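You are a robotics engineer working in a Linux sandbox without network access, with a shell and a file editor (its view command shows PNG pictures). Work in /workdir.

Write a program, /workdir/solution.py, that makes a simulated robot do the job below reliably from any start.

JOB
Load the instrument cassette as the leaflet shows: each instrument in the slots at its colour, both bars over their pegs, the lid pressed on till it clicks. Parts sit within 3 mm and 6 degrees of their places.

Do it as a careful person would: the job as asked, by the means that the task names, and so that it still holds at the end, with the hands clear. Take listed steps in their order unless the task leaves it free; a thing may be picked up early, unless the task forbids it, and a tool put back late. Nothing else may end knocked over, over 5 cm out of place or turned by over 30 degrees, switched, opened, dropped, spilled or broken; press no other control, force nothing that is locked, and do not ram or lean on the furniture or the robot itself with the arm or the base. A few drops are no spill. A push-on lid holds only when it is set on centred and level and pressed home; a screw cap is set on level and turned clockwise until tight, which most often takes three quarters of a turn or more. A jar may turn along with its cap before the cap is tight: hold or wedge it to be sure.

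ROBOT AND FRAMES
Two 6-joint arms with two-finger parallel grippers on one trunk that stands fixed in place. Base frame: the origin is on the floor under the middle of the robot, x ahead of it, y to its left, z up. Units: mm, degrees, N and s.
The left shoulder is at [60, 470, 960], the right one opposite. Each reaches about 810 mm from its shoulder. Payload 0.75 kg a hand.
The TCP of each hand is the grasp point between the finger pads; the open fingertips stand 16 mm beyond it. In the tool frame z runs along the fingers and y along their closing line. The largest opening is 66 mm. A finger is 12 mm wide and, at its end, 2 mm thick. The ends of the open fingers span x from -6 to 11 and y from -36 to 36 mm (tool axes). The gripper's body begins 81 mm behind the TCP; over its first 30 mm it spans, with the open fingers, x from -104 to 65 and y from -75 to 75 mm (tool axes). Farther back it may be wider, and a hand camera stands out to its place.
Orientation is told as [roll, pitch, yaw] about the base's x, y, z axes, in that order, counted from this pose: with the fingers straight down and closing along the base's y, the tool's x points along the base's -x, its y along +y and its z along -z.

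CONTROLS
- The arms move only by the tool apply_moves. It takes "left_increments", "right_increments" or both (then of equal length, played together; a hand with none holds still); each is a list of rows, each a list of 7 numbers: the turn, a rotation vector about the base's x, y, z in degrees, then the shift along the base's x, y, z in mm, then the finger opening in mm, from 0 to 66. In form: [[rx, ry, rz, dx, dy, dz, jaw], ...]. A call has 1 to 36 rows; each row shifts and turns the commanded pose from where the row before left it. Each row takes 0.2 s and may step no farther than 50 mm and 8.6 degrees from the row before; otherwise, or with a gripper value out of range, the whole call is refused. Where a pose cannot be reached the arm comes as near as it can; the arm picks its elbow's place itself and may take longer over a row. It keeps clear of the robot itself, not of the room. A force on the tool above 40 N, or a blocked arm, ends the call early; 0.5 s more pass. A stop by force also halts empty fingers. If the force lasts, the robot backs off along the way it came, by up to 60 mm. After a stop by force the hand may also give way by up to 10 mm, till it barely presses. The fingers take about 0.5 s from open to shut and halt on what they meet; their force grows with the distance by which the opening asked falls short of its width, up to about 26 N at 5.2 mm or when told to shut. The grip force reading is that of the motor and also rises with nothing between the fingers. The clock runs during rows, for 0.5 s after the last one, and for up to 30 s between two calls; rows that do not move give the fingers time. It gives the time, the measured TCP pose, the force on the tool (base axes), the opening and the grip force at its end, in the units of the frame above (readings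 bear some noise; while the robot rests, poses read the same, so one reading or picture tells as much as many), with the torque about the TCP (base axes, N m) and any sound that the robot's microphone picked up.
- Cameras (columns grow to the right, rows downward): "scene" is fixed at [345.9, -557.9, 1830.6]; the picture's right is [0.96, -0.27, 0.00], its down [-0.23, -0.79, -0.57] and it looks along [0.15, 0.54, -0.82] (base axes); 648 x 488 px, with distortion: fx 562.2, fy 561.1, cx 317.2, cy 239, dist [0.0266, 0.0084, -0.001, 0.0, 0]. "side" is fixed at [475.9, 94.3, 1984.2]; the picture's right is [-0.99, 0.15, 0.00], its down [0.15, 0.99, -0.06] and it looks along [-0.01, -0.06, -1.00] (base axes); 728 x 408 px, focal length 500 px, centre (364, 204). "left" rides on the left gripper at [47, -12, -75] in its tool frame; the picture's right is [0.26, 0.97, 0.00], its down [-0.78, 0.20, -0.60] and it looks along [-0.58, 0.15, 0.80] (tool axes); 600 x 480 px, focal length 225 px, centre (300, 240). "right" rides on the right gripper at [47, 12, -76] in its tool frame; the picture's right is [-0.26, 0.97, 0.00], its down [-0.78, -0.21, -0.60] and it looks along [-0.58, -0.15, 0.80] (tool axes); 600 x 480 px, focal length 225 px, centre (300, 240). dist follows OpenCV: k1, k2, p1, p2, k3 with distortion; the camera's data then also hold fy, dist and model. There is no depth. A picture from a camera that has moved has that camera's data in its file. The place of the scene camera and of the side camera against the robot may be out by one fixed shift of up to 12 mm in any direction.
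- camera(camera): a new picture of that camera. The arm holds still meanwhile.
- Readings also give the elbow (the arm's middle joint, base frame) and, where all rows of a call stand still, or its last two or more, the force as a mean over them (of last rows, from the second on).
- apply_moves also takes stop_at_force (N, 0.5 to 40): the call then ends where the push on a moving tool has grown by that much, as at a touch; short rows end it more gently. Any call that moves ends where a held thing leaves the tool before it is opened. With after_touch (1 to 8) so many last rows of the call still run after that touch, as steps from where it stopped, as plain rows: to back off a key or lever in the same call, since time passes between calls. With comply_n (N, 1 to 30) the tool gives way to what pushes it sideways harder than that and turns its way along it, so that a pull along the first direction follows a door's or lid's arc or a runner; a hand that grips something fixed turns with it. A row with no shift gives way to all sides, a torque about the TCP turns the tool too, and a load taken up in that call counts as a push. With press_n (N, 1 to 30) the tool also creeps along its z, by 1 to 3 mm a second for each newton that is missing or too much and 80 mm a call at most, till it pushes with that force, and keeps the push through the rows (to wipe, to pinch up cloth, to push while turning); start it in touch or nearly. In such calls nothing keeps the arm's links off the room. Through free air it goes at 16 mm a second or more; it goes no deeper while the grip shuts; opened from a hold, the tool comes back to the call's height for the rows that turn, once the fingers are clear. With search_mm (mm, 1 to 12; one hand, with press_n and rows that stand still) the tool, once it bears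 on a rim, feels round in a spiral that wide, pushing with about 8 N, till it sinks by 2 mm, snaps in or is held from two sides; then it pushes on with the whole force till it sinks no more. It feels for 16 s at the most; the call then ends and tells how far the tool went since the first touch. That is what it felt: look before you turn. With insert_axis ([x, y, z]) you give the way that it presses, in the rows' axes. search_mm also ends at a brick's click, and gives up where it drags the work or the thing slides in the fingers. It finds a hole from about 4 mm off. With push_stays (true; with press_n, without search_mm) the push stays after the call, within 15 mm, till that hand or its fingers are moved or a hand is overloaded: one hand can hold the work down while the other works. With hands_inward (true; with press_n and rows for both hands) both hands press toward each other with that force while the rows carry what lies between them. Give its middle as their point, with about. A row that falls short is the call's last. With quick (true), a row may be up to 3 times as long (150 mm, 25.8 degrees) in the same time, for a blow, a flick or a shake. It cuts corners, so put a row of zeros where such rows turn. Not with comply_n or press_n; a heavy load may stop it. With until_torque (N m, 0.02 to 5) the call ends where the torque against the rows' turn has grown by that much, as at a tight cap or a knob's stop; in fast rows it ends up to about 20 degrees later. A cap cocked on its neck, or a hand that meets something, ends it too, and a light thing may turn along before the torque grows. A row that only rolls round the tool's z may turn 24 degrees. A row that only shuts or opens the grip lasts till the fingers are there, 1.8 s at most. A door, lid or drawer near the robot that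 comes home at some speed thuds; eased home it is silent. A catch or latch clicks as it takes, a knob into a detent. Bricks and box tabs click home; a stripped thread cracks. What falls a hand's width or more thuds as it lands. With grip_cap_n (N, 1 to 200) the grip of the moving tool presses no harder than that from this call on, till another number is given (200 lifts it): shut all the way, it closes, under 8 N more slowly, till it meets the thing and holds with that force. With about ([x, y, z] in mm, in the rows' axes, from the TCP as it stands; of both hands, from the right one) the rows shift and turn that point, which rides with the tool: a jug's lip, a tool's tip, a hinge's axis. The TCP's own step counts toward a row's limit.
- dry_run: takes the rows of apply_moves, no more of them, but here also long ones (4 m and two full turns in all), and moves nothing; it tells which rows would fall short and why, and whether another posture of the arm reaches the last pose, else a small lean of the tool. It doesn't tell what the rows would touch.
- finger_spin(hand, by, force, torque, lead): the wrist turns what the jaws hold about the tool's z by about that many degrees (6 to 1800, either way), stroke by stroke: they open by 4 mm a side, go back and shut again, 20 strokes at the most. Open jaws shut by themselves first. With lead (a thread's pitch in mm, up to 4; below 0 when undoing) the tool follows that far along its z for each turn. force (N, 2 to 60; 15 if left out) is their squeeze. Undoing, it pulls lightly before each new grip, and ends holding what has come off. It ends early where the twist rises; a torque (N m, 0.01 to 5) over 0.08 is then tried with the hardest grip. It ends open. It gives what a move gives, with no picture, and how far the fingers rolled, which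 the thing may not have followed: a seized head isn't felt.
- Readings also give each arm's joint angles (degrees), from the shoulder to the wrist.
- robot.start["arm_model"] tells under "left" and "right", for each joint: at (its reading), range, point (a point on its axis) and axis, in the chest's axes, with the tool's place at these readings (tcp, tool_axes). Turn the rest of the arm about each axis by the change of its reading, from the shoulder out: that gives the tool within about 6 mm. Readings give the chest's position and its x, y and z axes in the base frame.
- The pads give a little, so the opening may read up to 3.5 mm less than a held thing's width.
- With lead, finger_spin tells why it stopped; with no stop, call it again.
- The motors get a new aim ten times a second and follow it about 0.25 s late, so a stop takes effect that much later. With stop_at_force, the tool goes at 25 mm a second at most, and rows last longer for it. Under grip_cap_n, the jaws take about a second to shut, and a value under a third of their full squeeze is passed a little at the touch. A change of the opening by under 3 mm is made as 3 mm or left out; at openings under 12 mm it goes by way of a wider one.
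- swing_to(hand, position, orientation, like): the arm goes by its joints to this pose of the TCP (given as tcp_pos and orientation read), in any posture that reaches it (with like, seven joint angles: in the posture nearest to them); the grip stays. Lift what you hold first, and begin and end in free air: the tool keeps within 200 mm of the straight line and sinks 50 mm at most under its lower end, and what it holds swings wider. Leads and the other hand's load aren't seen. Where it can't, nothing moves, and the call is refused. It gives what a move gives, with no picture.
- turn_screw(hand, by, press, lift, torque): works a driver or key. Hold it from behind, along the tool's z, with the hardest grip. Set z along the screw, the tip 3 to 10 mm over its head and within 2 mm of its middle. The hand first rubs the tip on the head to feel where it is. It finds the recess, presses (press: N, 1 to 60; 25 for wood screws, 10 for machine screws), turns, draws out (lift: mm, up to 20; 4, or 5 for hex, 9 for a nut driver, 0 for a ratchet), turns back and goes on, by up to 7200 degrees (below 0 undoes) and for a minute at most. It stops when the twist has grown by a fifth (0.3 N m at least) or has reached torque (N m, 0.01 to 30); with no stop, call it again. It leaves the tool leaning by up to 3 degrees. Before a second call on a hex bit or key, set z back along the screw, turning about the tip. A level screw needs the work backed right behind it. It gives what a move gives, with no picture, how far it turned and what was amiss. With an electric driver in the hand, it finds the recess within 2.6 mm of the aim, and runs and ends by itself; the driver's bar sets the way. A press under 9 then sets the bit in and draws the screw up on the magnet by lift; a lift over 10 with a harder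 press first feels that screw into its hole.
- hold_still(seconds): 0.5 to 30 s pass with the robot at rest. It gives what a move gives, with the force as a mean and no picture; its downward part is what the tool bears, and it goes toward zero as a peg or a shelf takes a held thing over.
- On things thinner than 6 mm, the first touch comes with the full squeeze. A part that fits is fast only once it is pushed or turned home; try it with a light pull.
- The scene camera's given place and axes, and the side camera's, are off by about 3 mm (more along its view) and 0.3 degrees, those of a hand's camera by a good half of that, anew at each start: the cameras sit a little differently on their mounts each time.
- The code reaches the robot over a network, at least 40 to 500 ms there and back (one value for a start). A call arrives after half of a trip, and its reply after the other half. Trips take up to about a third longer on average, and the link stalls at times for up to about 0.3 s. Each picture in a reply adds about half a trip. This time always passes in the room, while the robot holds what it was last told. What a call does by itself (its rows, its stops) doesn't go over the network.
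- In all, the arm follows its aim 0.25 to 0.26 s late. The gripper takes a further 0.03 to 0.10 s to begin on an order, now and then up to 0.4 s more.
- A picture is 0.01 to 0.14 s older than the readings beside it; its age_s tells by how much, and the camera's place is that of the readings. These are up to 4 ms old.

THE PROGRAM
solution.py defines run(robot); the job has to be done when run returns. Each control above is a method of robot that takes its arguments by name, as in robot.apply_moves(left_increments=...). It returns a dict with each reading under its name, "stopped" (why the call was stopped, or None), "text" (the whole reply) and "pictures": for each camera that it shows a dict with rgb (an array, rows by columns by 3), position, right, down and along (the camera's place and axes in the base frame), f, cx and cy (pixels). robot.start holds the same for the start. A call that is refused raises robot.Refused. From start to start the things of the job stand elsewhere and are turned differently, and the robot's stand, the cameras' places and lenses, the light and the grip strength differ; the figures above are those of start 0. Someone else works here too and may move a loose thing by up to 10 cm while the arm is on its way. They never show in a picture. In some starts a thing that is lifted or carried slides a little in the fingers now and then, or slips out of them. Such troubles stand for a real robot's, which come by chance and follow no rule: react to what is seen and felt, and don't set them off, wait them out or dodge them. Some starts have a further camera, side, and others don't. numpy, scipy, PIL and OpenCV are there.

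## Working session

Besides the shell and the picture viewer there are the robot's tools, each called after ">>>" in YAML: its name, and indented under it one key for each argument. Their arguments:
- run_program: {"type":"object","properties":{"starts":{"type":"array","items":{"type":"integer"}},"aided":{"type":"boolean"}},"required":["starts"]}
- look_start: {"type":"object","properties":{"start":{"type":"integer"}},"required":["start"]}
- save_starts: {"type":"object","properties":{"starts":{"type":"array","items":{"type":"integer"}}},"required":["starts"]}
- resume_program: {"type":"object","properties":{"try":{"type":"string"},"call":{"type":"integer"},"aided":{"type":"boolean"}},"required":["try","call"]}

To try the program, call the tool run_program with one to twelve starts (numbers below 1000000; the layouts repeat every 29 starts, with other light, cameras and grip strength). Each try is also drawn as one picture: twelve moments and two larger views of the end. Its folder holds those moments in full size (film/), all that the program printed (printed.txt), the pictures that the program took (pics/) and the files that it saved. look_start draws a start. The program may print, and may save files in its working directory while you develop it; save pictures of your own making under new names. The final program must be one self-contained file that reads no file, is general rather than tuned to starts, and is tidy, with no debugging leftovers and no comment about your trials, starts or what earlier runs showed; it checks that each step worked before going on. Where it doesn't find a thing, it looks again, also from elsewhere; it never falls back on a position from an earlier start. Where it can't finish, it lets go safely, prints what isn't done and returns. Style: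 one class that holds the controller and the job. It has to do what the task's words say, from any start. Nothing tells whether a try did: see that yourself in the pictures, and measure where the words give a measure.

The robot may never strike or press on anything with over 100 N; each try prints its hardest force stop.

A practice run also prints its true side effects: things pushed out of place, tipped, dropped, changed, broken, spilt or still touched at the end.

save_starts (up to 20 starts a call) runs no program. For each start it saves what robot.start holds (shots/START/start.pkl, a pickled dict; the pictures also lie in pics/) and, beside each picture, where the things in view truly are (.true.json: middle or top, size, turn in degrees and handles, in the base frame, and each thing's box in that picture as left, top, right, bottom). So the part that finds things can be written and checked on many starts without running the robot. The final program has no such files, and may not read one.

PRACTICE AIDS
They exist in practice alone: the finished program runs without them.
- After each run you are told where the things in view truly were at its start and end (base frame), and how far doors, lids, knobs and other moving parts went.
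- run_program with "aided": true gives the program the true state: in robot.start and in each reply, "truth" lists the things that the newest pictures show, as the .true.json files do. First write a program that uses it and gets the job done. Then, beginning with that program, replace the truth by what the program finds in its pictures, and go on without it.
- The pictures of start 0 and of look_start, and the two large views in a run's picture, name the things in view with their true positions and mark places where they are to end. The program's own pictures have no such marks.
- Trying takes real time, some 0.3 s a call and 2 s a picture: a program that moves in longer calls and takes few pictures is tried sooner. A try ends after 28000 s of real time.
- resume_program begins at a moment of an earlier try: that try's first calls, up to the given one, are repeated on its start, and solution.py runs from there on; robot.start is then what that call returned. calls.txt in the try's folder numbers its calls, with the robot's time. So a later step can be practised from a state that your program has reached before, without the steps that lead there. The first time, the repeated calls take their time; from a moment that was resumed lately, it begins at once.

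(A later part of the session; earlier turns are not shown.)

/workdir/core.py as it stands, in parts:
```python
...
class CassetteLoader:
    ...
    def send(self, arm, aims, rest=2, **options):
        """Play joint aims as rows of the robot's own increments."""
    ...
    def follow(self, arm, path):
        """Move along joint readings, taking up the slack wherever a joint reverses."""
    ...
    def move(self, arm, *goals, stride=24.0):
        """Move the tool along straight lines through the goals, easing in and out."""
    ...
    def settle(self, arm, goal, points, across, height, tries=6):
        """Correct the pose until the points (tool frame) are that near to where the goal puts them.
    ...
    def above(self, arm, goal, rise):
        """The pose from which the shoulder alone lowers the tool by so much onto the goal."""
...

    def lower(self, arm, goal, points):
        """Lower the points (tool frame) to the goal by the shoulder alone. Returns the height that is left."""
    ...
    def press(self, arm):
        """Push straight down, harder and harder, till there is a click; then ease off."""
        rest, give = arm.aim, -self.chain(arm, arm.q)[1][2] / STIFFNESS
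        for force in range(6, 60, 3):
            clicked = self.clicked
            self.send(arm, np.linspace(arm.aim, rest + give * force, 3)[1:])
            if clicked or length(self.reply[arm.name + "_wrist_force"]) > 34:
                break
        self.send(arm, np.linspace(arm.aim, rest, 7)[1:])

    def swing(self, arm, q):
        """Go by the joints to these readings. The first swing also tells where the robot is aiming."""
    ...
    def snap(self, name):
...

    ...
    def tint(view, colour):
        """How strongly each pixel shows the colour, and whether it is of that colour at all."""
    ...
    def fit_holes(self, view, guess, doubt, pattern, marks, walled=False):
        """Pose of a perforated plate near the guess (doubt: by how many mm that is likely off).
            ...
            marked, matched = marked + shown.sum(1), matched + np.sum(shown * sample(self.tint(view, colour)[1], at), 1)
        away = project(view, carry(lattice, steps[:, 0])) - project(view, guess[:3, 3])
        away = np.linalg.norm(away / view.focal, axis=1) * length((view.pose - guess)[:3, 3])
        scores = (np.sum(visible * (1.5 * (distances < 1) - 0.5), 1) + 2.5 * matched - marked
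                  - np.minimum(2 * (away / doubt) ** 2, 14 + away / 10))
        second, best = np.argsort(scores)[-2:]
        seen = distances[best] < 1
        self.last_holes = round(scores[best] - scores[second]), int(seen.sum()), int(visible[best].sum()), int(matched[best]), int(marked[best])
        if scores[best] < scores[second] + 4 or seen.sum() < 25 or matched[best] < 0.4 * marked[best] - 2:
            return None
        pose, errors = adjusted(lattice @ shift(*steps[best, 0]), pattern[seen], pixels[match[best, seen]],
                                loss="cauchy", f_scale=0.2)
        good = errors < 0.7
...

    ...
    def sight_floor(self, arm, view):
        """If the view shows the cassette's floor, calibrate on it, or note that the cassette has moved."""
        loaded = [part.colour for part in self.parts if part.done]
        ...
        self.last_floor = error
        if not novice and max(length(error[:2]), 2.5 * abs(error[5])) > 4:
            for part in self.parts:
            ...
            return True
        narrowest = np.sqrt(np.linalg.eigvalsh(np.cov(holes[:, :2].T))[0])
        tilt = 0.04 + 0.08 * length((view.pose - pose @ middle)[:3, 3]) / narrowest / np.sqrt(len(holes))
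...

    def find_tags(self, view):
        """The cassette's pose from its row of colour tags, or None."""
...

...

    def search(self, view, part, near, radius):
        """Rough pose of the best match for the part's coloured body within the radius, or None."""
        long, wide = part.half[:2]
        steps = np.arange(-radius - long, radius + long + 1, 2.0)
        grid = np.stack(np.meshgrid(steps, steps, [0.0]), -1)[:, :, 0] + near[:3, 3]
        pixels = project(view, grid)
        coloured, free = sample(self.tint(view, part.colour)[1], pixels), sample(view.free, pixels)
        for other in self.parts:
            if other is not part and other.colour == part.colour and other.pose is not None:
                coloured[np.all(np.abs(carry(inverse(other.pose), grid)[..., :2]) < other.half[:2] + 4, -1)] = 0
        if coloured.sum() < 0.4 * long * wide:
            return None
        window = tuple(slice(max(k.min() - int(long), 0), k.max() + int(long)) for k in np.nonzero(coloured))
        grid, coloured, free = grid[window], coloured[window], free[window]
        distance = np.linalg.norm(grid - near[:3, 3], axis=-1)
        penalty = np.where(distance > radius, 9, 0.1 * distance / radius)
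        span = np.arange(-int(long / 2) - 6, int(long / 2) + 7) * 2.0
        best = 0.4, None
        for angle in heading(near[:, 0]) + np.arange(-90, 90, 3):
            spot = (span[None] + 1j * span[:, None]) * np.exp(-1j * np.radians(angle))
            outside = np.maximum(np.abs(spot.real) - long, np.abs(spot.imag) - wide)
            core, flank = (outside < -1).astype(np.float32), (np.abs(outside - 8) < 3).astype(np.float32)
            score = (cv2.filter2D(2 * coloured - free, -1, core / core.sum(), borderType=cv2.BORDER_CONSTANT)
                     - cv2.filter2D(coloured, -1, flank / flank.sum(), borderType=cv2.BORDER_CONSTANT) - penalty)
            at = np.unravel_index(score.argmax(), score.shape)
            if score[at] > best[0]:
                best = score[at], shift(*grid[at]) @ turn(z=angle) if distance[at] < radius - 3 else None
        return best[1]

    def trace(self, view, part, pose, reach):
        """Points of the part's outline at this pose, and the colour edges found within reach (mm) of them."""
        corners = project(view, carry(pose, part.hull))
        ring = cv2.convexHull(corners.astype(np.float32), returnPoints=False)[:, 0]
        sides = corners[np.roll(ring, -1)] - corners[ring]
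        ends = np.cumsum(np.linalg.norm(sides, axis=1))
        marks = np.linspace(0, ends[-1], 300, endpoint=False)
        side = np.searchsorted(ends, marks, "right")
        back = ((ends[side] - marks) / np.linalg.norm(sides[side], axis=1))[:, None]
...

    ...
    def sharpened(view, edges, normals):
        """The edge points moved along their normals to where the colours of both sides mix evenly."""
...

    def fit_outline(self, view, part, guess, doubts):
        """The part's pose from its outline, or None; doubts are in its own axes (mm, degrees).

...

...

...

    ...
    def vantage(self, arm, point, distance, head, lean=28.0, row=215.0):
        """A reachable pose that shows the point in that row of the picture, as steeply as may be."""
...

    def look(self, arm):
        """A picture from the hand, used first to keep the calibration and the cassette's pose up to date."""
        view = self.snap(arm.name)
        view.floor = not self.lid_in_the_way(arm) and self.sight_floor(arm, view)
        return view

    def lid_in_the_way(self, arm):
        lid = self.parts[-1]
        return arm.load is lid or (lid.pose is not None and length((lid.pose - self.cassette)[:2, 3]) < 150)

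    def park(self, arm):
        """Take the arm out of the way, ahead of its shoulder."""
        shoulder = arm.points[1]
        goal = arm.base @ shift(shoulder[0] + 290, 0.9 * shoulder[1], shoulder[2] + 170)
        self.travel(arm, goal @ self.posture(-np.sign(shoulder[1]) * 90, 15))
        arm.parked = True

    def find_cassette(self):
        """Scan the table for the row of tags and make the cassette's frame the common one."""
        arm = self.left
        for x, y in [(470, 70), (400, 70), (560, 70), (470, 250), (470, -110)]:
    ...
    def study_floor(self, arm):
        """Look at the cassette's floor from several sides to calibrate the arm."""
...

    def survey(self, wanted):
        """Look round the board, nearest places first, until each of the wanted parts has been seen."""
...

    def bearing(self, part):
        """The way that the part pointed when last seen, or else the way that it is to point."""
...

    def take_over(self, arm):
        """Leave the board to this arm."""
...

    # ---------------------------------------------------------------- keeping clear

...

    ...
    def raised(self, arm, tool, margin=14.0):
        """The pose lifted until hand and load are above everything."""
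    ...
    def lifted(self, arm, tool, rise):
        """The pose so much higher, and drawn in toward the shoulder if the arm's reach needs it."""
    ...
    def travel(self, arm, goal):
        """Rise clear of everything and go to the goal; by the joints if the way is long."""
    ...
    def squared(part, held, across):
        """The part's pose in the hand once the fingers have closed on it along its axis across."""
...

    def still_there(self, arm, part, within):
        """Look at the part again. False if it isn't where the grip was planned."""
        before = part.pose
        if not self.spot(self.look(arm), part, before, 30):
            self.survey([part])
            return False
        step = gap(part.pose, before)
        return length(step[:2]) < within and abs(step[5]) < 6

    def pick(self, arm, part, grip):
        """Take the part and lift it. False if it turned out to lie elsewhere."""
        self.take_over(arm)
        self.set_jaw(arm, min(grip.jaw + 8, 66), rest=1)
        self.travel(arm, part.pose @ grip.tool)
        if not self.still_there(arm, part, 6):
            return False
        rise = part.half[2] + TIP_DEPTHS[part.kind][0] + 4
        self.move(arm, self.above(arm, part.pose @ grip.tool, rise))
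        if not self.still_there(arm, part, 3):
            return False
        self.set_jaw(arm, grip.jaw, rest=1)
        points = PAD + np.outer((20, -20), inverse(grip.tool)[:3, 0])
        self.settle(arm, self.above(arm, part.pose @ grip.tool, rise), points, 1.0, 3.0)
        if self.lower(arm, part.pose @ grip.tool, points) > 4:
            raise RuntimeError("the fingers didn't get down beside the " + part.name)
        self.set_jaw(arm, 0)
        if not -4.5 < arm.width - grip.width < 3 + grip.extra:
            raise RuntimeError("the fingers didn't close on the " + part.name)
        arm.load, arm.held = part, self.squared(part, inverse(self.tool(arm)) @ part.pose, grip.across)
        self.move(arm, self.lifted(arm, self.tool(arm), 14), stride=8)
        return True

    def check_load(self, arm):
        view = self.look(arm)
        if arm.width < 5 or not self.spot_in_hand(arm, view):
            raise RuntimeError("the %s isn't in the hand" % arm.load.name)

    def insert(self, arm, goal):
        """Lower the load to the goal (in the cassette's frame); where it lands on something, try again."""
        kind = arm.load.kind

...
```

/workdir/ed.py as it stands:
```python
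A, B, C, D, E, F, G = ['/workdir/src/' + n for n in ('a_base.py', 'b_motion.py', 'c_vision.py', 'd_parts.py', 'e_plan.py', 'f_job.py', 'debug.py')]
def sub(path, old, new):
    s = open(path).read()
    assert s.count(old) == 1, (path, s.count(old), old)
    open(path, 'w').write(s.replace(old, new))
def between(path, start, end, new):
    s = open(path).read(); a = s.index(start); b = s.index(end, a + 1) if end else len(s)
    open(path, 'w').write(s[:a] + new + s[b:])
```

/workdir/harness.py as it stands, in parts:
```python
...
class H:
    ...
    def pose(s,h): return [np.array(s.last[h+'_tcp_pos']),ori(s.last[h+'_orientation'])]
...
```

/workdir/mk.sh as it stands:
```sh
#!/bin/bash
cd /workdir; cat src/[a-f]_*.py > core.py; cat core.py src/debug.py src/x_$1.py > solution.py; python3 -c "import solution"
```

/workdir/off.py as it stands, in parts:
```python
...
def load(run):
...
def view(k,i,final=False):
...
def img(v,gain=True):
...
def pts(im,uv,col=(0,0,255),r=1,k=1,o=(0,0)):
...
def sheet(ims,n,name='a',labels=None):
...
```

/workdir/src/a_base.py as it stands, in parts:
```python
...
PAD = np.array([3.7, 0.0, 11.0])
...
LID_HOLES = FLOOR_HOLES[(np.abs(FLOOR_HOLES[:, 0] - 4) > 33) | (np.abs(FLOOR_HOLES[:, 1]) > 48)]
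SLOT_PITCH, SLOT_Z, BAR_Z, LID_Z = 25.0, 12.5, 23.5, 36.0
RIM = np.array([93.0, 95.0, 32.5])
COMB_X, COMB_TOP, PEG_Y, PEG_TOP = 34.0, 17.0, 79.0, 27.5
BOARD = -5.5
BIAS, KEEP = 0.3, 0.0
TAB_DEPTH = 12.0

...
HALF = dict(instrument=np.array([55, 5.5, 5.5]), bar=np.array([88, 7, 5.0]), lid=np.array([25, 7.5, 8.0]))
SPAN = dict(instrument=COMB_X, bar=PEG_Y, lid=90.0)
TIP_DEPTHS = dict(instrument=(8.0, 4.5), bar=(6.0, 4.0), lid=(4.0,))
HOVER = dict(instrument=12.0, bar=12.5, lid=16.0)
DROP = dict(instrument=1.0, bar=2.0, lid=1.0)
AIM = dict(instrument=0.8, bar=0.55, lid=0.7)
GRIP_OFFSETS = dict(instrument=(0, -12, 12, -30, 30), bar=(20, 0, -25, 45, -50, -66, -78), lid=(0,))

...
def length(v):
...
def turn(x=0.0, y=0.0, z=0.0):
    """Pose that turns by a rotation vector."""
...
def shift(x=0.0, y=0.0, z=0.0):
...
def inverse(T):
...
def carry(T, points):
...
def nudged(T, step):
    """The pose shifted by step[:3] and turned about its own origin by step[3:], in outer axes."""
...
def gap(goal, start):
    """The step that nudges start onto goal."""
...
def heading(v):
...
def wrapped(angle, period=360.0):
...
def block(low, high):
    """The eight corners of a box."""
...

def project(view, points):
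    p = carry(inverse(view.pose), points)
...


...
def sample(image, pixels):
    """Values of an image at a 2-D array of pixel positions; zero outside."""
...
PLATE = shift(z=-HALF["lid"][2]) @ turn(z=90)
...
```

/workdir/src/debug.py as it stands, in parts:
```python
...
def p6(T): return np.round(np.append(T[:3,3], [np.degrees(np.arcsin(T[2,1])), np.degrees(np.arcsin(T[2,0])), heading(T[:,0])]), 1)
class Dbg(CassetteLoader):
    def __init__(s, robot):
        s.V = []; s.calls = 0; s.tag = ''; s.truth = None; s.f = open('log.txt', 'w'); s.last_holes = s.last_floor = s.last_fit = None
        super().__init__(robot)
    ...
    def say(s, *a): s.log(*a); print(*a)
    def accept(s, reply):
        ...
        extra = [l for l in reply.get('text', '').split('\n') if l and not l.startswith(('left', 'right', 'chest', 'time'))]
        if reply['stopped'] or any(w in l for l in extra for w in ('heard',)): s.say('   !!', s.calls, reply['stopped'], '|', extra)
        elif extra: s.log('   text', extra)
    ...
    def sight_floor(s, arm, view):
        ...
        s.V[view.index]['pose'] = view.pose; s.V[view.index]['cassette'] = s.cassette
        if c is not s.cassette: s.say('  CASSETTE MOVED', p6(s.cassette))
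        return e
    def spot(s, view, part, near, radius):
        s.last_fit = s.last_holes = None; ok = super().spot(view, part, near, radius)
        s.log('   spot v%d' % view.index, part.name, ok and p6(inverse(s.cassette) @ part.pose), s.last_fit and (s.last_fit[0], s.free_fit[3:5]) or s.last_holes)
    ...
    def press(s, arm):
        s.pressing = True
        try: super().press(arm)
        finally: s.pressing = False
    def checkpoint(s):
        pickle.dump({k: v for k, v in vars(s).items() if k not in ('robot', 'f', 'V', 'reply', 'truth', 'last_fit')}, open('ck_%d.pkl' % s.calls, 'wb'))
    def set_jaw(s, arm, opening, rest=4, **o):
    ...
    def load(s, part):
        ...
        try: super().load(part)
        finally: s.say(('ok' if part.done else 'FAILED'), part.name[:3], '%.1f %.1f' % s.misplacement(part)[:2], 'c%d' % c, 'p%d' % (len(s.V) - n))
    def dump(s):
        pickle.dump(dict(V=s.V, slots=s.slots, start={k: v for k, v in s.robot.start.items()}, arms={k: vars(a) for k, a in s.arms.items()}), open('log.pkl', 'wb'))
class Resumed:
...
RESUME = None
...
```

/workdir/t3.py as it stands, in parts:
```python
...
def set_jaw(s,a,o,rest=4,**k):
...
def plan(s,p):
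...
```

```bash
cd /workdir && cat > p2.py <<'EOF'
from ed import *
sub(A, 'BIAS, KEEP = 0.3, 0.0\n', '')
# ---- vision
sub(C, '''        if scores[best] < scores[second] + 4 or seen.sum() < 25 or matched[best] < 0.4 * marked[best] - 2:
            return None
''', '''        needed = max(25, 0 if walled else 0.6 * visible[best].sum())
        if scores[best] < scores[second] + 4 or seen.sum() < needed or matched[best] < 0.4 * marked[best] - 2:
            return None
''')
between(C, '''        if not novice and max(length(error[:2])''', '''        narrowest =''', '''        if not novice and max(abs(error[2]), 2 * length(error[3:5])) > 3:
            self.move_cassette(pose)
            return True
        if not novice and max(length(error[:2]), 2.5 * abs(error[5])) > 1.1:
            self.move_cassette(nudged(self.cassette @ middle, error * (1, 1, 0, 0, 0, 1)) @ inverse(middle))
''')
sub(C, '''    def find_tags(self, view):''', '''    def move_cassette(self, pose):
        """Note that the cassette, with all that lies in it, has come to this pose."""
        for part in self.parts:
            if part.pose is not None and self.over_cassette(part.pose):
                part.pose = pose @ inverse(self.cassette) @ part.pose
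        self.cassette = pose

    def over_cassette(self, pose):
        return bool(np.all(np.abs(carry(inverse(self.cassette), pose[:3, 3])[:2]) < RIM[:2]))

    def find_tags(self, view):''')
sub(C, '''"""If the view shows the cassette's floor, calibrate on it, or note that the cassette has moved."""''',
       '''"""If the view shows the cassette's floor, note whether it has moved, and calibrate on it."""''')
# ---- parts
between(D, '    def search(', '    def trace(', '''    def search(self, view, part, near, radius):
        """Rough poses of the best matches for the part's coloured body within the radius, the best first."""
        mask = self.tint(view, part.colour)[1].copy()
        for other in self.parts:
            if other is not part and other.colour == part.colour and other.pose is not None:
                axis = project(view, carry(other.pose, np.outer(np.linspace(-0.9, 0.9, 20), other.half * (1, 0, 0))))
                if sample(mask, axis[None]).sum() > 0.8 * sample(view.free, axis[None]).sum() + 0.1:
                    outline = project(view, carry(other.pose, block(-other.half - 2, other.half + 2)))
                    cv2.fillConvexPoly(mask, cv2.convexHull(np.round(outline).astype(np.int32)), 0)
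        long, wide = part.half[:2]
        steps = np.arange(-radius - long, radius + long + 1, 2.0)
        grid = np.stack(np.meshgrid(steps, steps, [0.0]), -1)[:, :, 0] + near[:3, 3]
        pixels = project(view, grid)
        coloured, free = sample(mask, pixels), sample(view.free, pixels)
        if coloured.sum() < 0.4 * long * wide:
            return
        window = tuple(slice(max(k.min() - int(long), 0), k.max() + int(long)) for k in np.nonzero(coloured))
        grid, coloured, free = grid[window], coloured[window], free[window]
        span = np.arange(-int(long / 2) - 6, int(long / 2) + 7) * 2.0
        angles, scores = heading(near[:, 0]) + np.arange(-90, 90, 3), []
        for angle in angles:
            spot = (span[None] + 1j * span[:, None]) * np.exp(-1j * np.radians(angle))
            outside = np.maximum(np.abs(spot.real) - long, np.abs(spot.imag) - wide)
            core, flank = (outside < -1).astype(np.float32), (np.abs(outside - 8) < 3).astype(np.float32)
            scores.append(cv2.filter2D(2 * coloured - free, -1, core / core.sum(), borderType=cv2.BORDER_CONSTANT)
                          - cv2.filter2D(coloured, -1, flank / flank.sum(), borderType=cv2.BORDER_CONSTANT))
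        distance = np.linalg.norm(grid - near[:3, 3], axis=-1)
        score = np.max(scores, 0) - np.where(distance > radius, 9, 0.1 * distance / radius)
        for _ in range(3):
            at = np.unravel_index(score.argmax(), score.shape)
            if score[at] < 0.4:
                return
            if distance[at] < radius - 3:
                yield shift(*grid[at]) @ turn(z=angles[np.argmax([layer[at] for layer in scores])])
            score[np.linalg.norm(grid - grid[at], axis=-1) < long] = 0

''')
between(D, '    def fit_outline(', None, '''    def fit_outline(self, view, part, guess, held=False):
        """How well the part's outline fits near the guess, and its pose; or None.

        An outline tells little about the roll, and little about height and pitch unless both ends
        are in sight: what it doesn't tell is kept from the guess unless that is clearly wrong.
        """
        def posed(x):
            return guess @ nudged(np.eye(4), x[:6])

        def misfit(x):
            errors = np.sum((project(view, carry(posed(x), points)) - edges) * normals, 1) + x[6]
            return np.sign(errors) * softness * np.sqrt(np.log1p((errors / softness) ** 2))

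        doubts = np.array((2.5, 1, 1.5, 1.5, 2, 1, 1) if held else (8, 8, 8, 2, 2.5, 8, 1), float)
        x, height = np.zeros(7), doubts[2]
        for reach, softness in [(7, 3.0), (4, 1.5), (2, 0.7), (1.6, 0.7), (1.2, 0.5)]:
            points, edges, normals, visible = self.trace(view, part, posed(x), reach)
            if len(points) < 40:
                return None
            if reach <= 2:
                edges, doubts[6] = self.sharpened(view, edges, normals), 0.4
            whole = np.ptp(points[:, 0]) > 1.95 * part.half[0]
            doubts[2] = height if whole else 0.05
            x = least_squares(lambda x: np.concatenate([misfit(x) / 1.3, x / doubts]), x, method="lm",
                              xtol=1e-4, ftol=1e-4).x
            if reach == 2:
                self.free_fit = x.copy()
                telling = held and whole and part.kind == "bar"
                doubts[3:5] = np.where(np.abs(x[3:5]) < (5, 0 if telling else 2), 0.02, doubts[3:5])
        support = np.sum(np.abs(misfit(x)) < 0.6)
        self.last_fit = (len(points), int(support), int(visible), round(float(x[6]), 2), int(whole)), edges
        return (support + 50 * whole, posed(x)) if support > max(40, 0.45 * visible) else None

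    def fit_lid(self, view, guess, doubt):
        """How well the lid's perforation fits near the guess, either way round, and its pose; or None."""
        marks = {"teal": np.array([(x, y, 2 * HALF["lid"][2]) for x in (-4, 4) for y in (-20, -10, 0, 10, 20)])}
        fits = (self.fit_holes(view, guess @ turn(z=angle) @ PLATE, doubt, LID_HOLES, marks) for angle in (0, 180))
        return best_of((fit[0], fit[1] @ inverse(PLATE)) for fit in fits if fit)

    def spot(self, view, part, near, radius, rises=(0,)):
        """Take the part's pose from the view if it lies within the radius, about so much higher."""
        def first_fit(rise):
            fits = (self.fit_lid(view, guess, 6) if part.kind == "lid" else self.fit_outline(view, part, guess)
                    for guess in self.search(view, part, shift(z=rise) @ near, radius))
            return next(filter(None, fits), None)

        fit = best_of(map(first_fit, rises))
        if fit:
            part.pose = fit[1]
        return bool(fit)

    def spot_in_hand(self, arm, view):
        """Take the pose of the load between the fingers from the view."""
        part, tool = arm.load, self.tool(arm)
        if part.kind == "lid":
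            fit = self.fit_lid(view, tool @ arm.held, 3)
        else:
            fit = self.fit_outline(view, part, tool @ arm.held, held=True)
        if fit:
            arm.held = inverse(tool) @ fit[1]
        return bool(fit)
''')
sub(A, '''def project(view, points):''', '''def best_of(fits):
    """Of the fits (score first) that aren't None, the one that scores highest."""
    return max(filter(None, fits), key=lambda fit: fit[0], default=None)


def project(view, points):''')
EOF
python3 p2.py && ./mk.sh job && cat > e4.py <<'EOF'
from off import *
import time
out={}
for run in sys.argv[1:]:
    k=load(run); P={p.name:p for p in k.parts}
    for i,d in enumerate(k.L['V']):
        if d['load'] or not d['fits']: continue
        v=view(k,i); C=d['cassette']
        for n,T in d['fits']:
            for p in k.parts: p.pose=d['parts'][p.name]
            for m,T2 in d['fits']:
                if m==n: break
                if T2 is not None: P[m].pose=T2
            if T is None:
                if i>13 and P[n].pose is not None: print(run,i,n,'was none; now',k.spot(v,P[n],P[n].pose,30))
                continue
            ok=k.spot(v,P[n],shift(*T[:3,3]+(2,1,1))@turn(z=heading(T[:,0])),30)
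            if not ok: print(run,i,n,'lost',k.last_holes); continue
            loc=inverse(C)@P[n].pose; st='in' if abs(loc[0,3])<40 and abs(loc[1,3])<70 else 'rest'
            far=length((v.pose-T)[:3,3])>200
            if n=='lid': out.setdefault(('lid',st,far),[]).append((k.last_holes[1]/max(k.last_holes[2],1),loc[2,3],0,0)); continue
            out.setdefault((P[n].kind,st,far,k.last_fit[0][4]),[]).append((k.free_fit[4],loc[2,3],k.free_fit[6],k.last_fit[0][1]/k.last_fit[0][2]))
for key,o in sorted(out.items()):
    o=np.array(o); m=np.median(o,0); print('   %-36s'%(key,),len(o),'med',m,'mad',1.48*np.median(np.abs(o-m),0),'min',o.min(0),'max',o.max(0))
EOF
time python3 e4.py 018_start0 018_start5 020_start8 020_start16 020_start17
```

```text
020_start8 78 lid was none; now True
020_start8 79 lid was none; now True
020_start8 81 lid was none; now True
020_start8 82 lid was none; now True
020_start8 84 lid was none; now True
020_start8 85 lid was none; now True
020_start8 87 lid was none; now True
020_start8 88 lid was none; now True
020_start8 90 lid was none; now True
020_start8 91 lid was none; now True
020_start8 93 lid was none; now True
020_start8 94 lid was none; now True
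020_start8 96 lid was none; now True
020_start8 97 lid was none; now True
020_start8 99 lid was none; now True
020_start8 100 lid was none; now True
   ('bar', 'in', False, 0)              15 med [-0.21 26.81 -0.03  0.96] mad [0.17 0.53 0.16 0.04] min [-0.69 24.73 -0.38  0.87] max [ 1.1  29.71  0.29  0.99]
   ('bar', 'in', False, 1)              19 med [-0.09 23.52 -0.02  0.96] mad [0.15 0.21 0.11 0.01] min [-1.15 23.09 -0.47  0.85] max [ 3.99 27.91  0.2   0.99]
   ('bar', 'rest', False, 0)            2 med [-2.97 11.46 -0.43  0.86] mad [3.1  3.26 0.12 0.17] min [-5.06  9.26 -0.51  0.75] max [-0.87 13.67 -0.35  0.97]
   ('bar', 'rest', False, 1)            23 med [0.01 8.37 0.08 0.97] mad [0.57 0.54 0.15 0.02] min [-0.6   6.6  -0.48  0.75] max [ 0.81 38.6   0.34  0.99]
   ('bar', 'rest', True, 1)             11 med [-0.24  8.47 -0.34  0.88] mad [0.88 2.66 0.51 0.04] min [-2.07 -1.77 -1.16  0.78] max [ 0.69 10.83  0.21  0.98]
   ('instrument', 'in', False, 1)       57 med [-0.03 11.92 -0.1   0.88] mad [0.38 0.56 0.1  0.07] min [-0.92 11.1  -0.3   0.68] max [ 0.72 13.29  0.11  0.98]
   ('instrument', 'rest', False, 1)     62 med [-0.22 11.15  0.18  0.93] mad [0.27 0.39 0.21 0.03] min [-1.22  9.7  -0.14  0.58] max [ 0.48 11.98  0.48  0.98]
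   ('instrument', 'rest', True, 0)      2 med [ 0.26 11.    0.14  0.96] mad [0.1  0.   0.21 0.02] min [ 0.2  11.   -0.    0.94] max [ 0.33 11.    0.28  0.97]
   ('instrument', 'rest', True, 1)      29 med [0.18 9.72 0.1  0.97] mad [0.11 1.37 0.2  0.05] min [-0.2   7.25 -0.29  0.58] max [ 0.57 12.16  0.42  1.  ]
   ('lid', 'in', False)                 10 med [ 0.88 48.7   0.    0.  ] mad [0.02 0.74 0.   0.  ] min [ 0.86 44.09  0.    0.  ] max [ 0.9 49.2  0.   0. ]
   ('lid', 'in', True)                  8 med [ 0.95 47.6   0.    0.  ] mad [0.01 0.07 0.   0.  ] min [ 0.94 47.5   0.    0.  ] max [ 0.96 47.71  0.    0.  ]
   ('lid', 'rest', False)               10 med [ 0.9  12.41  0.    0.  ] mad [0.02 0.73 0.   0.  ] min [ 0.86 10.69  0.    0.  ] max [ 0.91 12.99  0.    0.  ]
   ('lid', 'rest', True)                5 med [ 0.94 12.71  0.    0.  ] mad [0.01 0.11 0.   0.  ] min [ 0.93 10.57  0.    0.  ] max [ 0.95 12.79  0.    0.  ]
real	0m41.022s
user	0m40.888s
sys	0m0.448s
```

```bash
cd /workdir && cat > e5.py <<'EOF'
from off import *
k=load(sys.argv[1]); P={p.name:p for p in k.parts}; ims=[]
for i in map(int,sys.argv[2:]):
    d=k.L['V'][i]; n,T=d['fits'][0]; v=view(k,i)
    if T is None: T=d['parts'][n] if not d['load'] else d['tools'][d['name']]@d['held']
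    r=k.fit_outline(v,P[n],T,held=bool(d['load'])); print(i,n,r and r[0],k.last_fit[0],k.free_fit)
    if r: T=r[1]
    uv=project(v,carry(T,P[n].hull)); lo=np.maximum(uv.min(0)-15,0).astype(int); hi=np.minimum(uv.max(0)+15,(600,480)).astype(int)
    z=min(5,900/(hi-lo).max())
    im=cv2.resize(img(v)[lo[1]:hi[1],lo[0]:hi[0]],None,fx=z,fy=z,interpolation=cv2.INTER_CUBIC)
    pts(im,k.last_fit[1],(0,255,255),1,z,lo); cv2.polylines(im,[cv2.convexHull((((uv-lo+.5)*z-.5)*16).astype(np.int32))],True,(0,0,255),1,cv2.LINE_AA,4); ims.append(im)
sheet(ims,len(ims),labels=sys.argv[2:])
EOF
python3 e5.py 020_start17 46 59 60 63
```

```text
46 first bar 269 (236, 219, 242, 0.47, 1) [ 0.62  0.11  0.59  1.13  0.68 -0.11  0.4 ]
59 second bar 337 (297, 287, 300, -0.6, 1) [ 0.18  0.15 -0.88  0.79 -0.64 -0.12 -0.48]
60 second bar 170 (221, 170, 222, -0.56, 0) [ 0.21 -0.29 -0.    0.93 -5.06 -1.59 -0.46]
63 second bar 333 (286, 283, 289, 0.15, 1) [ 0.55  0.07 -0.8  -0.29 -0.4  -0.05  0.2 ]
```

View /workdir/v/a.png

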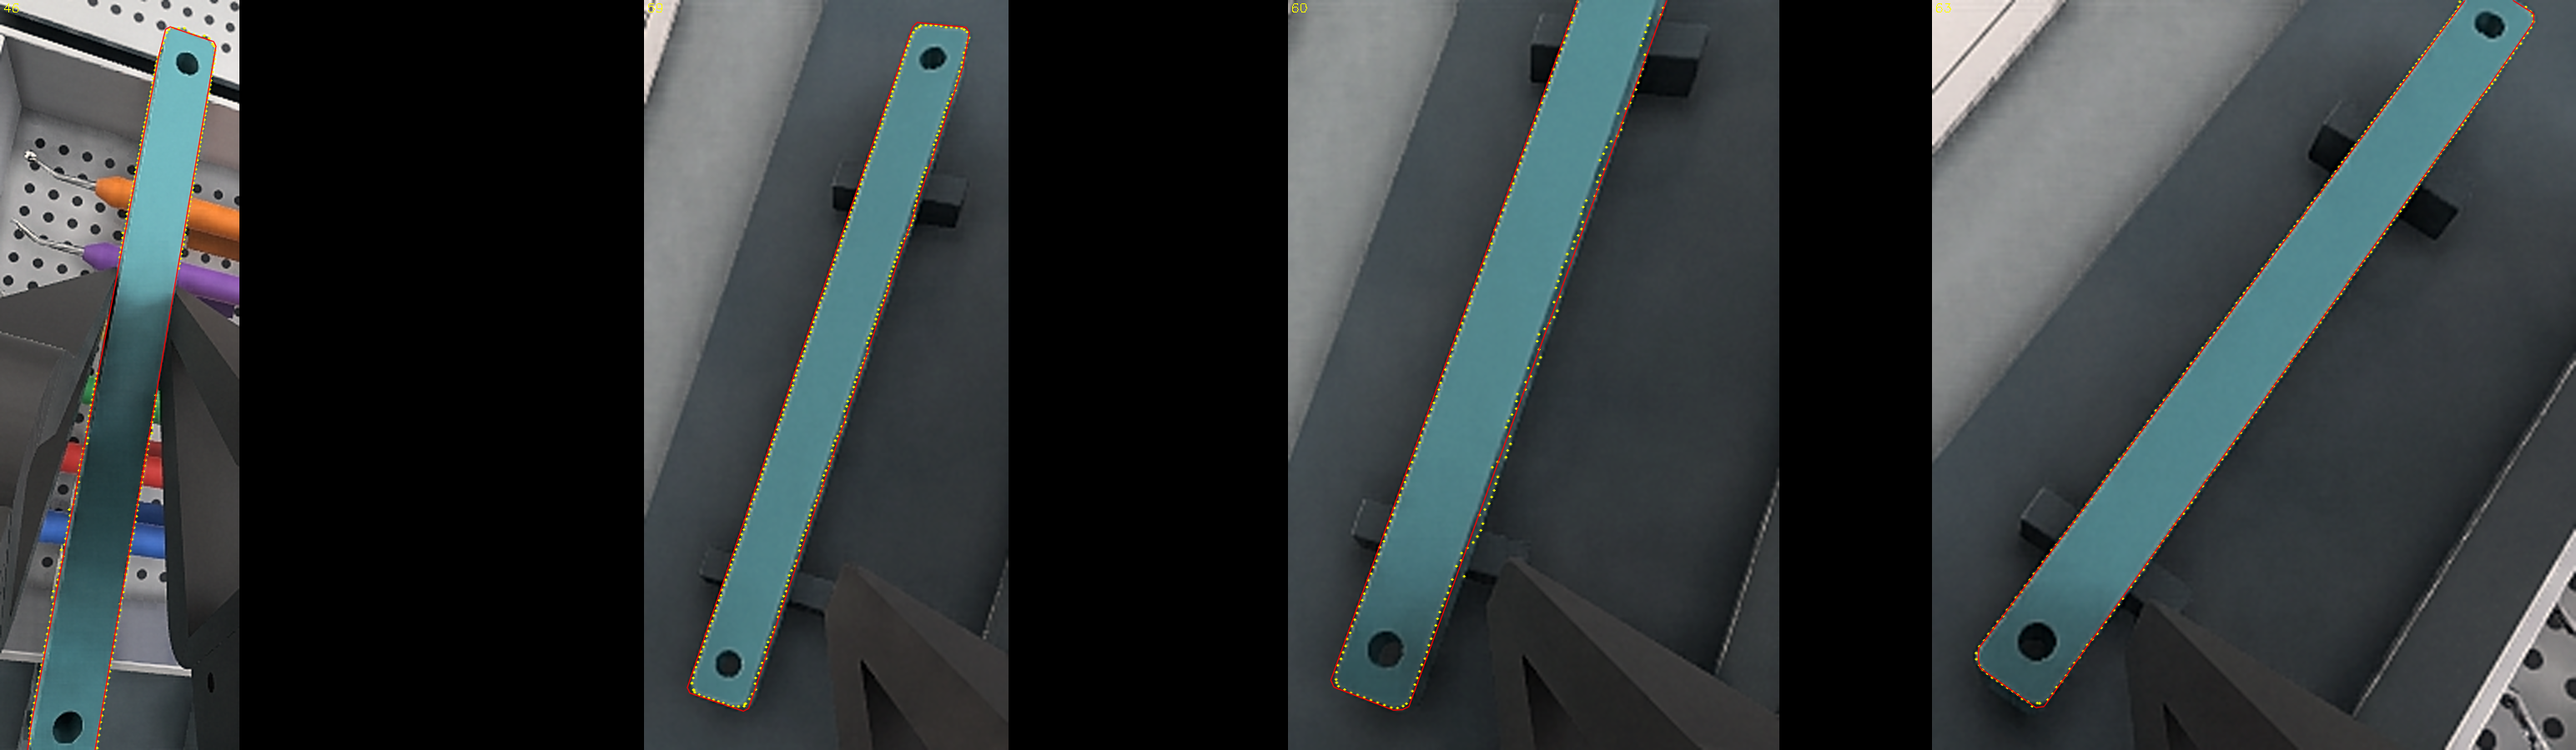

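```bash
cd /workdir && cat > p3.py <<'EOF'
from ed import *
sub(D, '''                telling = held and whole and part.kind == "bar"
                doubts[3:5] = np.where(np.abs(x[3:5]) < (5, 0 if telling else 2), 0.02, doubts[3:5])
''', '''                if held:
                    kept = 0 if whole and part.kind == "bar" else 2
                else:
                    kept = 2.5 if whole else 90
                doubts[3:5] = np.where(np.abs(x[3:5]) < (5, kept), 0.02, doubts[3:5])
''')
between(E, '    def look(self, arm):', '    def park(', '''    def look(self, arm):
        """A picture from the hand, used first to keep the calibration and the cassette's pose up to date."""
        view, lid = self.snap(arm.name), self.parts[-1]
        lying = lid.pose is not None and self.other(arm).load is not lid
        covered = arm.load is lid or (lying and self.over_cassette(lid.pose))
        view.shows_floor = not covered and self.sight_floor(arm, view)
        return view

    def look_from_above(self, arm, point, distance, row=215.0):
        """Go over the point and look at it; None if the arm can't."""
        goal = self.vantage(arm, point, distance, arm.head, row=row)
        if goal is None:
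            return None
        self.take_over(arm)
        if arm.load is None:
            arm.jaw = 66.0
        self.travel(arm, goal)
        return self.look(arm)

''')
between(E, '    def survey(self, wanted):', '    def bearing(', '''    def find_cassette_again(self, arm):
        """Look at the cassette's floor from above, and from farther off if it isn't there."""
        for distance, x, y in [(220, 0, 0), (300, -40, 0), (260, 0, 80), (260, 0, -80), (260, 80, 0), (260, -80, 0)]:
            view = self.look_from_above(arm, carry(self.cassette, (x, y, 0)), distance, row=130)
            if view is not None and view.shows_floor:
                return
        raise RuntimeError("the cassette's floor can't be seen")

    def survey(self, wanted):
        """Look round the board, nearest places first, until each of the wanted parts has been seen."""
        places = [carry(self.cassette, (x, y, 10)) for x, y in
                  [(50, 200), (70, 0), (20, -200), (50, 340), (-90, 100), (200, 200), (200, -100), (20, -340)]]
        rises = (0,)
        if wanted[0].pose is not None:
            last, rises = np.append(wanted[0].pose[:2, 3], places[0][2]), (0, 26)
            places = [last] + sorted(places, key=lambda place: length(place - last))
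        for place in places:
            arm = self.left if carry(inverse(self.cassette), place)[1] > -140 else self.right
            view = self.look_from_above(arm, place, 270, row=170)
            if view is not None:
                wanted = [part for part in wanted
                          if not self.spot(view, part, shift(*place) @ self.bearing(part), 200, rises)]
            if not wanted:
                return
        raise RuntimeError("not found: " + ", ".join(part.name for part in wanted))

''')
between(E, '    def take_over(self, arm):', '    # ---------------------------------------------------------------- keeping clear', '''    def other(self, arm):
        return self.right if arm is self.left else self.left

    def take_over(self, arm):
        """Leave the board to this arm."""
        if not self.other(arm).parked:
            self.park(self.other(arm))

''')
between(F, '    def still_there(', None, '''    def still_there(self, arm, part, within):
        """Look at the part again. False if it isn't where the grip was planned."""
        before = part.pose
        if not self.spot(self.look(arm), part, before, 30):
            self.survey([part])
            return False
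        step = gap(part.pose, before)
        return length(step[:2]) < within and abs(step[2]) < 2 * within and length(step[3:]) < 6

    def pick(self, arm, part, grip):
        """Take the part and lift it. False if it turned out to lie elsewhere."""
        self.take_over(arm)
        arm.jaw = min(grip.jaw + 8, 66.0)
        self.travel(arm, part.pose @ grip.tool)
        if not self.still_there(arm, part, 6):
            return False
        rise = part.half[2] + TIP_DEPTHS[part.kind][0] + 4
        self.move(arm, self.above(arm, part.pose @ grip.tool, rise))
        if not self.still_there(arm, part, 3):
            return False
        self.set_jaw(arm, grip.jaw, rest=1)
        points = PAD + np.outer((20, -20), inverse(grip.tool)[:3, 0])
        self.settle(arm, self.above(arm, part.pose @ grip.tool, rise), points, 1.0, 3.0)
        if self.lower(arm, part.pose @ grip.tool, points) > 4:
            raise RuntimeError("the fingers didn't get down beside it")
        self.settle(arm, part.pose @ grip.tool, points, 1.5, 6.0, tries=2)
        self.set_jaw(arm, 0)
        if not -4.5 < arm.width - grip.width < 3 + grip.extra:
            raise RuntimeError("the fingers didn't close on it")
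        arm.load, arm.held = part, self.squared(part, inverse(self.tool(arm)) @ part.pose, grip.across)
        self.move(arm, self.lifted(arm, self.tool(arm), 14), stride=8)
        return True

    def check_load(self, arm):
        """See how the load sits in the hand; tells whether the cassette was seen too."""
        view = self.look(arm)
        if arm.width < 5 or not self.spot_in_hand(arm, view):
            raise RuntimeError("it isn't in the hand as it should be")
        return view.shows_floor

    def insert(self, arm, goal):
        """Lower the load to the goal (in the cassette's frame); where it lands on something, try again."""
        part, kind = arm.load, arm.load.kind
        closing = kind == "lid" and length((goal - part.home)[:3, 3]) < 1

        def target(rise=0.0, along=0.0):
            return self.cassette @ shift(z=rise) @ goal @ shift(along) @ inverse(arm.held)

        self.travel(arm, target())
        if not self.check_load(arm) and kind != "lid":
            self.find_cassette_again(arm)
            self.travel(arm, target())
        self.move(arm, self.raised(arm, target(), 8))
        for attempt, along in enumerate(NUDGES[kind]):
            if closing and attempt == 2:
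                self.find_cassette_again(self.other(arm))
                self.take_over(arm)
                self.travel(arm, target())
            self.move(arm, self.above(arm, target(0, along), HOVER[kind] + 2))
            self.check_load(arm)
            ends = carry(arm.held, [(SPAN[kind], 0, 0), (-SPAN[kind], 0, 0)])
            self.settle(arm, self.above(arm, target(0, along), HOVER[kind]), ends, AIM[kind], 2.5, tries=12)
            self.clicked = False
            if self.lower(arm, target(DROP[kind], along), ends) < 3.5:
                if kind == "instrument":
                    self.settle(arm, target(DROP[kind]), ends, 1.1, 5.0, tries=3)
                if not closing or self.press(arm):
                    return
        raise RuntimeError("it didn't go home")

    def let_go(self, arm):
        """Open the fingers just enough, and rise."""
        if arm.load is not None:
            arm.load.pose, arm.load = self.tool(arm) @ arm.held, None
        self.set_jaw(arm, min(max(arm.width + 7, arm.jaw), 66))
        clear = self.above(arm, self.tool(arm), 15)
        self.move(arm, clear, self.raised(arm, clear), stride=14)

    def recover(self):
        """Free the hands after a mishap; what one still holds is first set back where it lay."""
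        for arm in self.arms.values():
            if arm.aim is None or (arm.parked and arm.load is None):
                continue
            self.send(arm, [], rest=3)
            if arm.load is not None and arm.width > 5 and not self.clicked:
                goal = shift(z=1) @ arm.load.pose @ inverse(arm.held)
                self.take_over(arm)
                self.travel(arm, goal)
                self.move(arm, self.above(arm, goal, 15))
                self.lower(arm, goal, [PAD])
            self.let_go(arm)

    # ---------------------------------------------------------------- the job

    def misplacement(self, part):
        """Sideways distance, height and turn of the part from its place."""
        pose = inverse(self.cassette) @ part.pose
        step = pose[:3, 3] - part.home[:3, 3]
        return length(step[:2]), step[2], abs(wrapped(heading(pose[:, 0]) - heading(part.home[:, 0]), 180))

    def inspect(self, arm, parts):
        """Look at the parts from above and note which of them are in their places."""
        middle = np.mean([part.pose[:3, 3] for part in parts], 0)
        view = self.look_from_above(arm, middle, 190, row=125) or self.look(arm)
        for part in parts:
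            part.done = False
            if not self.spot(view, part, part.pose, 30):
                self.survey([part])
            aside, height, turned = self.misplacement(part)
            if part.kind == "lid":
                part.done = self.clicked and aside < 6 and height < 3
            else:
                part.done = aside < 2.2 and -4 < height < 2.5 and turned < 3

    def load(self, part):
        """Bring the part to its place, and again if a look shows that it didn't get there."""
        upset = False
        for _ in range(10):
            try:
                if upset:
                    self.recover()
                    self.survey([part])
                    upset = False
                arm, grip, goal = self.plan(part)
                if self.pick(arm, part, grip):
                    self.insert(arm, goal)
                    self.let_go(arm)
                    self.inspect(arm, [part])
            except (RuntimeError, self.robot.Refused) as trouble:
                print("%s: %s" % (part.name, trouble))
                upset = True
            if part.done or self.clicked:
                return
        self.recover()

    def prepare(self):
        """Find the cassette, calibrate both arms on it and find all parts."""
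        self.park(self.right)
        self.find_cassette()
        for part in self.parts[:6]:
            part.home = shift(0, self.slots[part.colour], SLOT_Z)
        for part, side in zip(self.parts[6:8], (1, -1)):
            part.home = shift(side * COMB_X, 0, BAR_Z) @ turn(z=-90)
        self.parts[-1].home = shift(z=LID_Z) @ inverse(PLATE)
        for arm in (self.right, self.left):
            self.take_over(arm)
            self.study_floor(arm)
        self.survey(self.parts)
        for part in self.parts[:-1]:
            self.stands.append((part.pose, (part.half[0] - 12, 16, 3 if part.kind == "instrument" else -2)))

    def load_layer(self, parts):
        """Load the parts, and see that they all lie right before anything goes on top of them."""
        for _ in range(3):
            for part in parts:
                if not part.done:
                    self.load(part)
            self.inspect(self.left, parts)
            if all(part.done for part in parts):
                return
        raise RuntimeError("some parts couldn't be put in their places")

    def withdraw(self):
        """Let go of everything and take both arms out of the way."""
        for _ in range(3):
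            try:
                self.recover()
                self.take_over(self.left)
                self.take_over(self.right)
                return
            except (RuntimeError, self.robot.Refused) as trouble:
                print(trouble)

    def run(self):
        try:
            self.prepare()
            self.load_layer(self.parts[:6])
            self.load_layer(self.parts[6:8])
            self.load(self.parts[8])
        except (RuntimeError, self.robot.Refused) as trouble:
            print(trouble)
        self.withdraw()
        undone = [part.name for part in self.parts if not part.done]
        print("Not in place: " + ", ".join(undone) if undone else "The cassette is loaded and closed.")
''')
sub(A, '''GRIP_OFFSETS =''', '''NUDGES = dict(instrument=(0, 0), bar=(0, 0, 0, 1.5, -1.5, 0, 3, -3), lid=(0, 0, 0, 0))
GRIP_OFFSETS =''')
sub(B, '''        """Push straight down, harder and harder, till there is a click; then ease off."""''', '''        """Push straight down, harder and harder, then ease off. Tells whether there was a click."""''')
sub(B, '''        self.send(arm, np.linspace(arm.aim, rest, 7)[1:])
''', '''        self.send(arm, np.linspace(arm.aim, rest, 7)[1:])
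        return self.clicked
''')
# debug
sub(G, '''        try: super().press(arm)
''', '''        try: return super().press(arm)
''')
sub(G, '''    def spot(s, view, part, near, radius):
        s.last_fit = s.last_holes = None; ok = super().spot(view, part, near, radius)''', '''    def follow(s, arm, path):
        a = (s.calls, arm.name, arm.q, arm.side, arm.aim, arm.bias, path[-1], len(path)); super().follow(arm, path)
        s.M.append(a + (arm.q, arm.side, arm.aim))
    def spot(s, view, part, near, radius, rises=(0,)):
        s.last_fit = s.last_holes = None; ok = super().spot(view, part, near, radius, rises)''')
sub(G, "s.V = []; s.calls = 0;", "s.V = []; s.M = []; s.calls = 0;")
sub(G, "dict(V=s.V,", "dict(V=s.V, M=s.M,")
sub(G, "('robot', 'f', 'V',", "('robot', 'f', 'V', 'M',")
sub(G, '''        if c is not s.cassette: s.say('  CASSETTE MOVED', p6(s.cassette))''', '''        if c is not s.cassette: (s.say if length((c - s.cassette)[:3, 3]) > 4 else s.log)('  CASSETTE MOVED', p6(s.cassette))''')
sub(G, '''        finally: s.say(('ok' if part.done else 'FAILED'), part.name[:3], '%.1f %.1f' % s.misplacement(part)[:2], 'c%d' % c, 'p%d' % (len(s.V) - n))''',
'''        finally: (s.log if part.done and len(s.V) - n < 6 else s.say)(('ok' if part.done else 'FAILED'), part.name[:3], '%.1f %.1f' % s.misplacement(part)[:2], 'c%d' % c, 'p%d' % (len(s.V) - n))''')
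sub(G, '''        if reply['stopped'] or any(w in l for l in extra for w in ('heard',)): s.say(''', '''        if reply['stopped'] or any('heard' in l and 'snap' not in l for l in extra): s.say(''')
EOF
python3 p3.py && cat > src/x_job.py <<'EOF'
def body(k):
    if RESUME: k.prepare = lambda: None
    k.run()
EOF
./mk.sh job && cat mock.py t3.py | head -120
```

```text
import pickle,numpy as np,copy
from kin import *
class Mock:
    class Refused(Exception): pass
    def __init__(s,n):
        s.start=pickle.load(open(f'/workdir/shots/{n}/start.pkl','rb')); s.r={k:v for k,v in s.start.items() if k not in('pictures','arm_model')}; s.r['stopped']=None
        s.a={h:Arm(s.start,h) for h in('left','right')}; s.q={h:np.array(s.start[h+'_joint angles'])[J] for h in s.a}; s.c=copy.deepcopy(s.q)
        s.lo=np.array([-.3,.45,.1,-.45,-.15,-.25]); s.hi=np.array([.3,2.2,1.1,0,.15,.25]); s.P={h:list(s.a[h].fk(s.c[h])[:2]) for h in s.a}
    def out(s):
        for h in s.a:
            p,R,_=s.a[h].fk(s.q[h]); s.r[h+'_tcp_pos']=list(p); s.r[h+'_orientation']=list(rpy(R)); s.r[h+'_joint angles']=list(np.insert(s.q[h],2,0))
        return dict(s.r)
    def go(s,h,q0):
        s.c[h],e=s.a[h].ik(*s.P[h],q0); assert e<.1,e
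        s.q[h]=np.clip(s.q[h],s.c[h]+s.lo,s.c[h]+s.hi)
    def swing_to(s,hand,position,orientation,like):
        s.P[hand]=[np.array(position),ori(orientation)]; s.go(hand,np.array(like)[J]); return s.out()
    def apply_moves(s,**k):
        for h in s.a:
            rows=k.get(h+'_increments',[]); assert len(rows)<=36
            for r in rows:
                assert np.linalg.norm(r[:3])<=8.6 and np.linalg.norm(r[3:6])<=50,r
                s.P[h]=[s.P[h][0]+r[3:6],rot(r[:3])@s.P[h][1]]; s.go(h,s.c[h]); s.r[h+'_grip_width']=r[6]
        return s.out()
    def camera(s,camera): return dict(pictures={camera:s.start['pictures'][camera]})
import sys,os,json; os.chdir('/workdir/v'); sys.path.insert(0,'/workdir')
from solution import *
import solution,mock,glob
solution.print=lambda *a,**k:(Dbg.out.append('['+a[0]+']') if ':' in a[0] else None)
REST=dict(zip([c+' instrument' for c in 'green purple blue orange yellow red'.split()],[shift(0,126+31*j,11.5) for j in range(6)]))
REST.update({'first bar':shift(145,193,7.5)@turn(z=-90),'second bar':shift(145,-7,7.5)@turn(z=-90)})
def spot(s,v,p,near,r):
    if p.pose is None: p.pose=REST[p.name]
    return True
def set_jaw(s,a,o,rest=4,**k):
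    CassetteLoader.set_jaw(s,a,o if o else s.w,rest,**k)
pl=Dbg.plan
def plan(s,p):
    r=pl(s,p); s.w=r[1].width-1; g=r[1]; y=g.tool[:3,1]; z=g.tool[:3,2]
    s.out.append('%s:%s l%.0f r%.0f s%.0f o%.0f j%.0f%s'%(p.name[:3],r[0].name[0],np.degrees(np.arccos(-z[2])),np.degrees(np.arcsin(y[2])),wrapped(heading(y),90),carry(g.tool,PAD)[0]*np.sign(z[0] if abs(z[0])>abs(z[1]) else 1),g.jaw,'' if length((r[2]-p.home)[:2,3])<1 else ' STAGE%s'%p6(r[2])[[1,5]])); return r
for n in map(int,sys.argv[1:]):
    TT={t['name']:t for f in glob.glob(f'../shots/{n}/pics/000_*.true.json') for t in json.load(open(f))['things']}; T=TT.get('instrument cassette',dict(centre=[548,113],yaw=-89)); W=shift(*T['centre'][:2],913.5)@turn(z=T['yaw']+90)
    l=TT['cassette lid']; REST['lid']=inverse(W)@shift(*l['centre'][:2],913.5+14.5)@turn(z=l['yaw'])
    Dbg.find_tags=lambda s,v:(W,'orange purple yellow green red blue'.split()); Dbg.sight_floor=lambda s,a,v:a.sightings.append(0); Dbg.dump=lambda s:print(n,' | '.join(x for x in s.out if 'l30 r0 s0 o0' not in x.replace('-0','0')))
    Dbg.spot=spot; Dbg.misplacement=CassetteLoader.misplacement; Dbg.spot_in_hand=lambda *a:True; Dbg.set_jaw=set_jaw; Dbg.plan=plan; Dbg.out=[]; Dbg.checkpoint=lambda s:0; Dbg.press=lambda s,a:setattr(s,'clicked',True); Dbg.say=Dbg.log; Dbg.new_view=lambda *a:SimpleNamespace(pose=0)
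    try: run(mock.Mock(n))
    except Exception as e: print("   EXC",repr(e))
```

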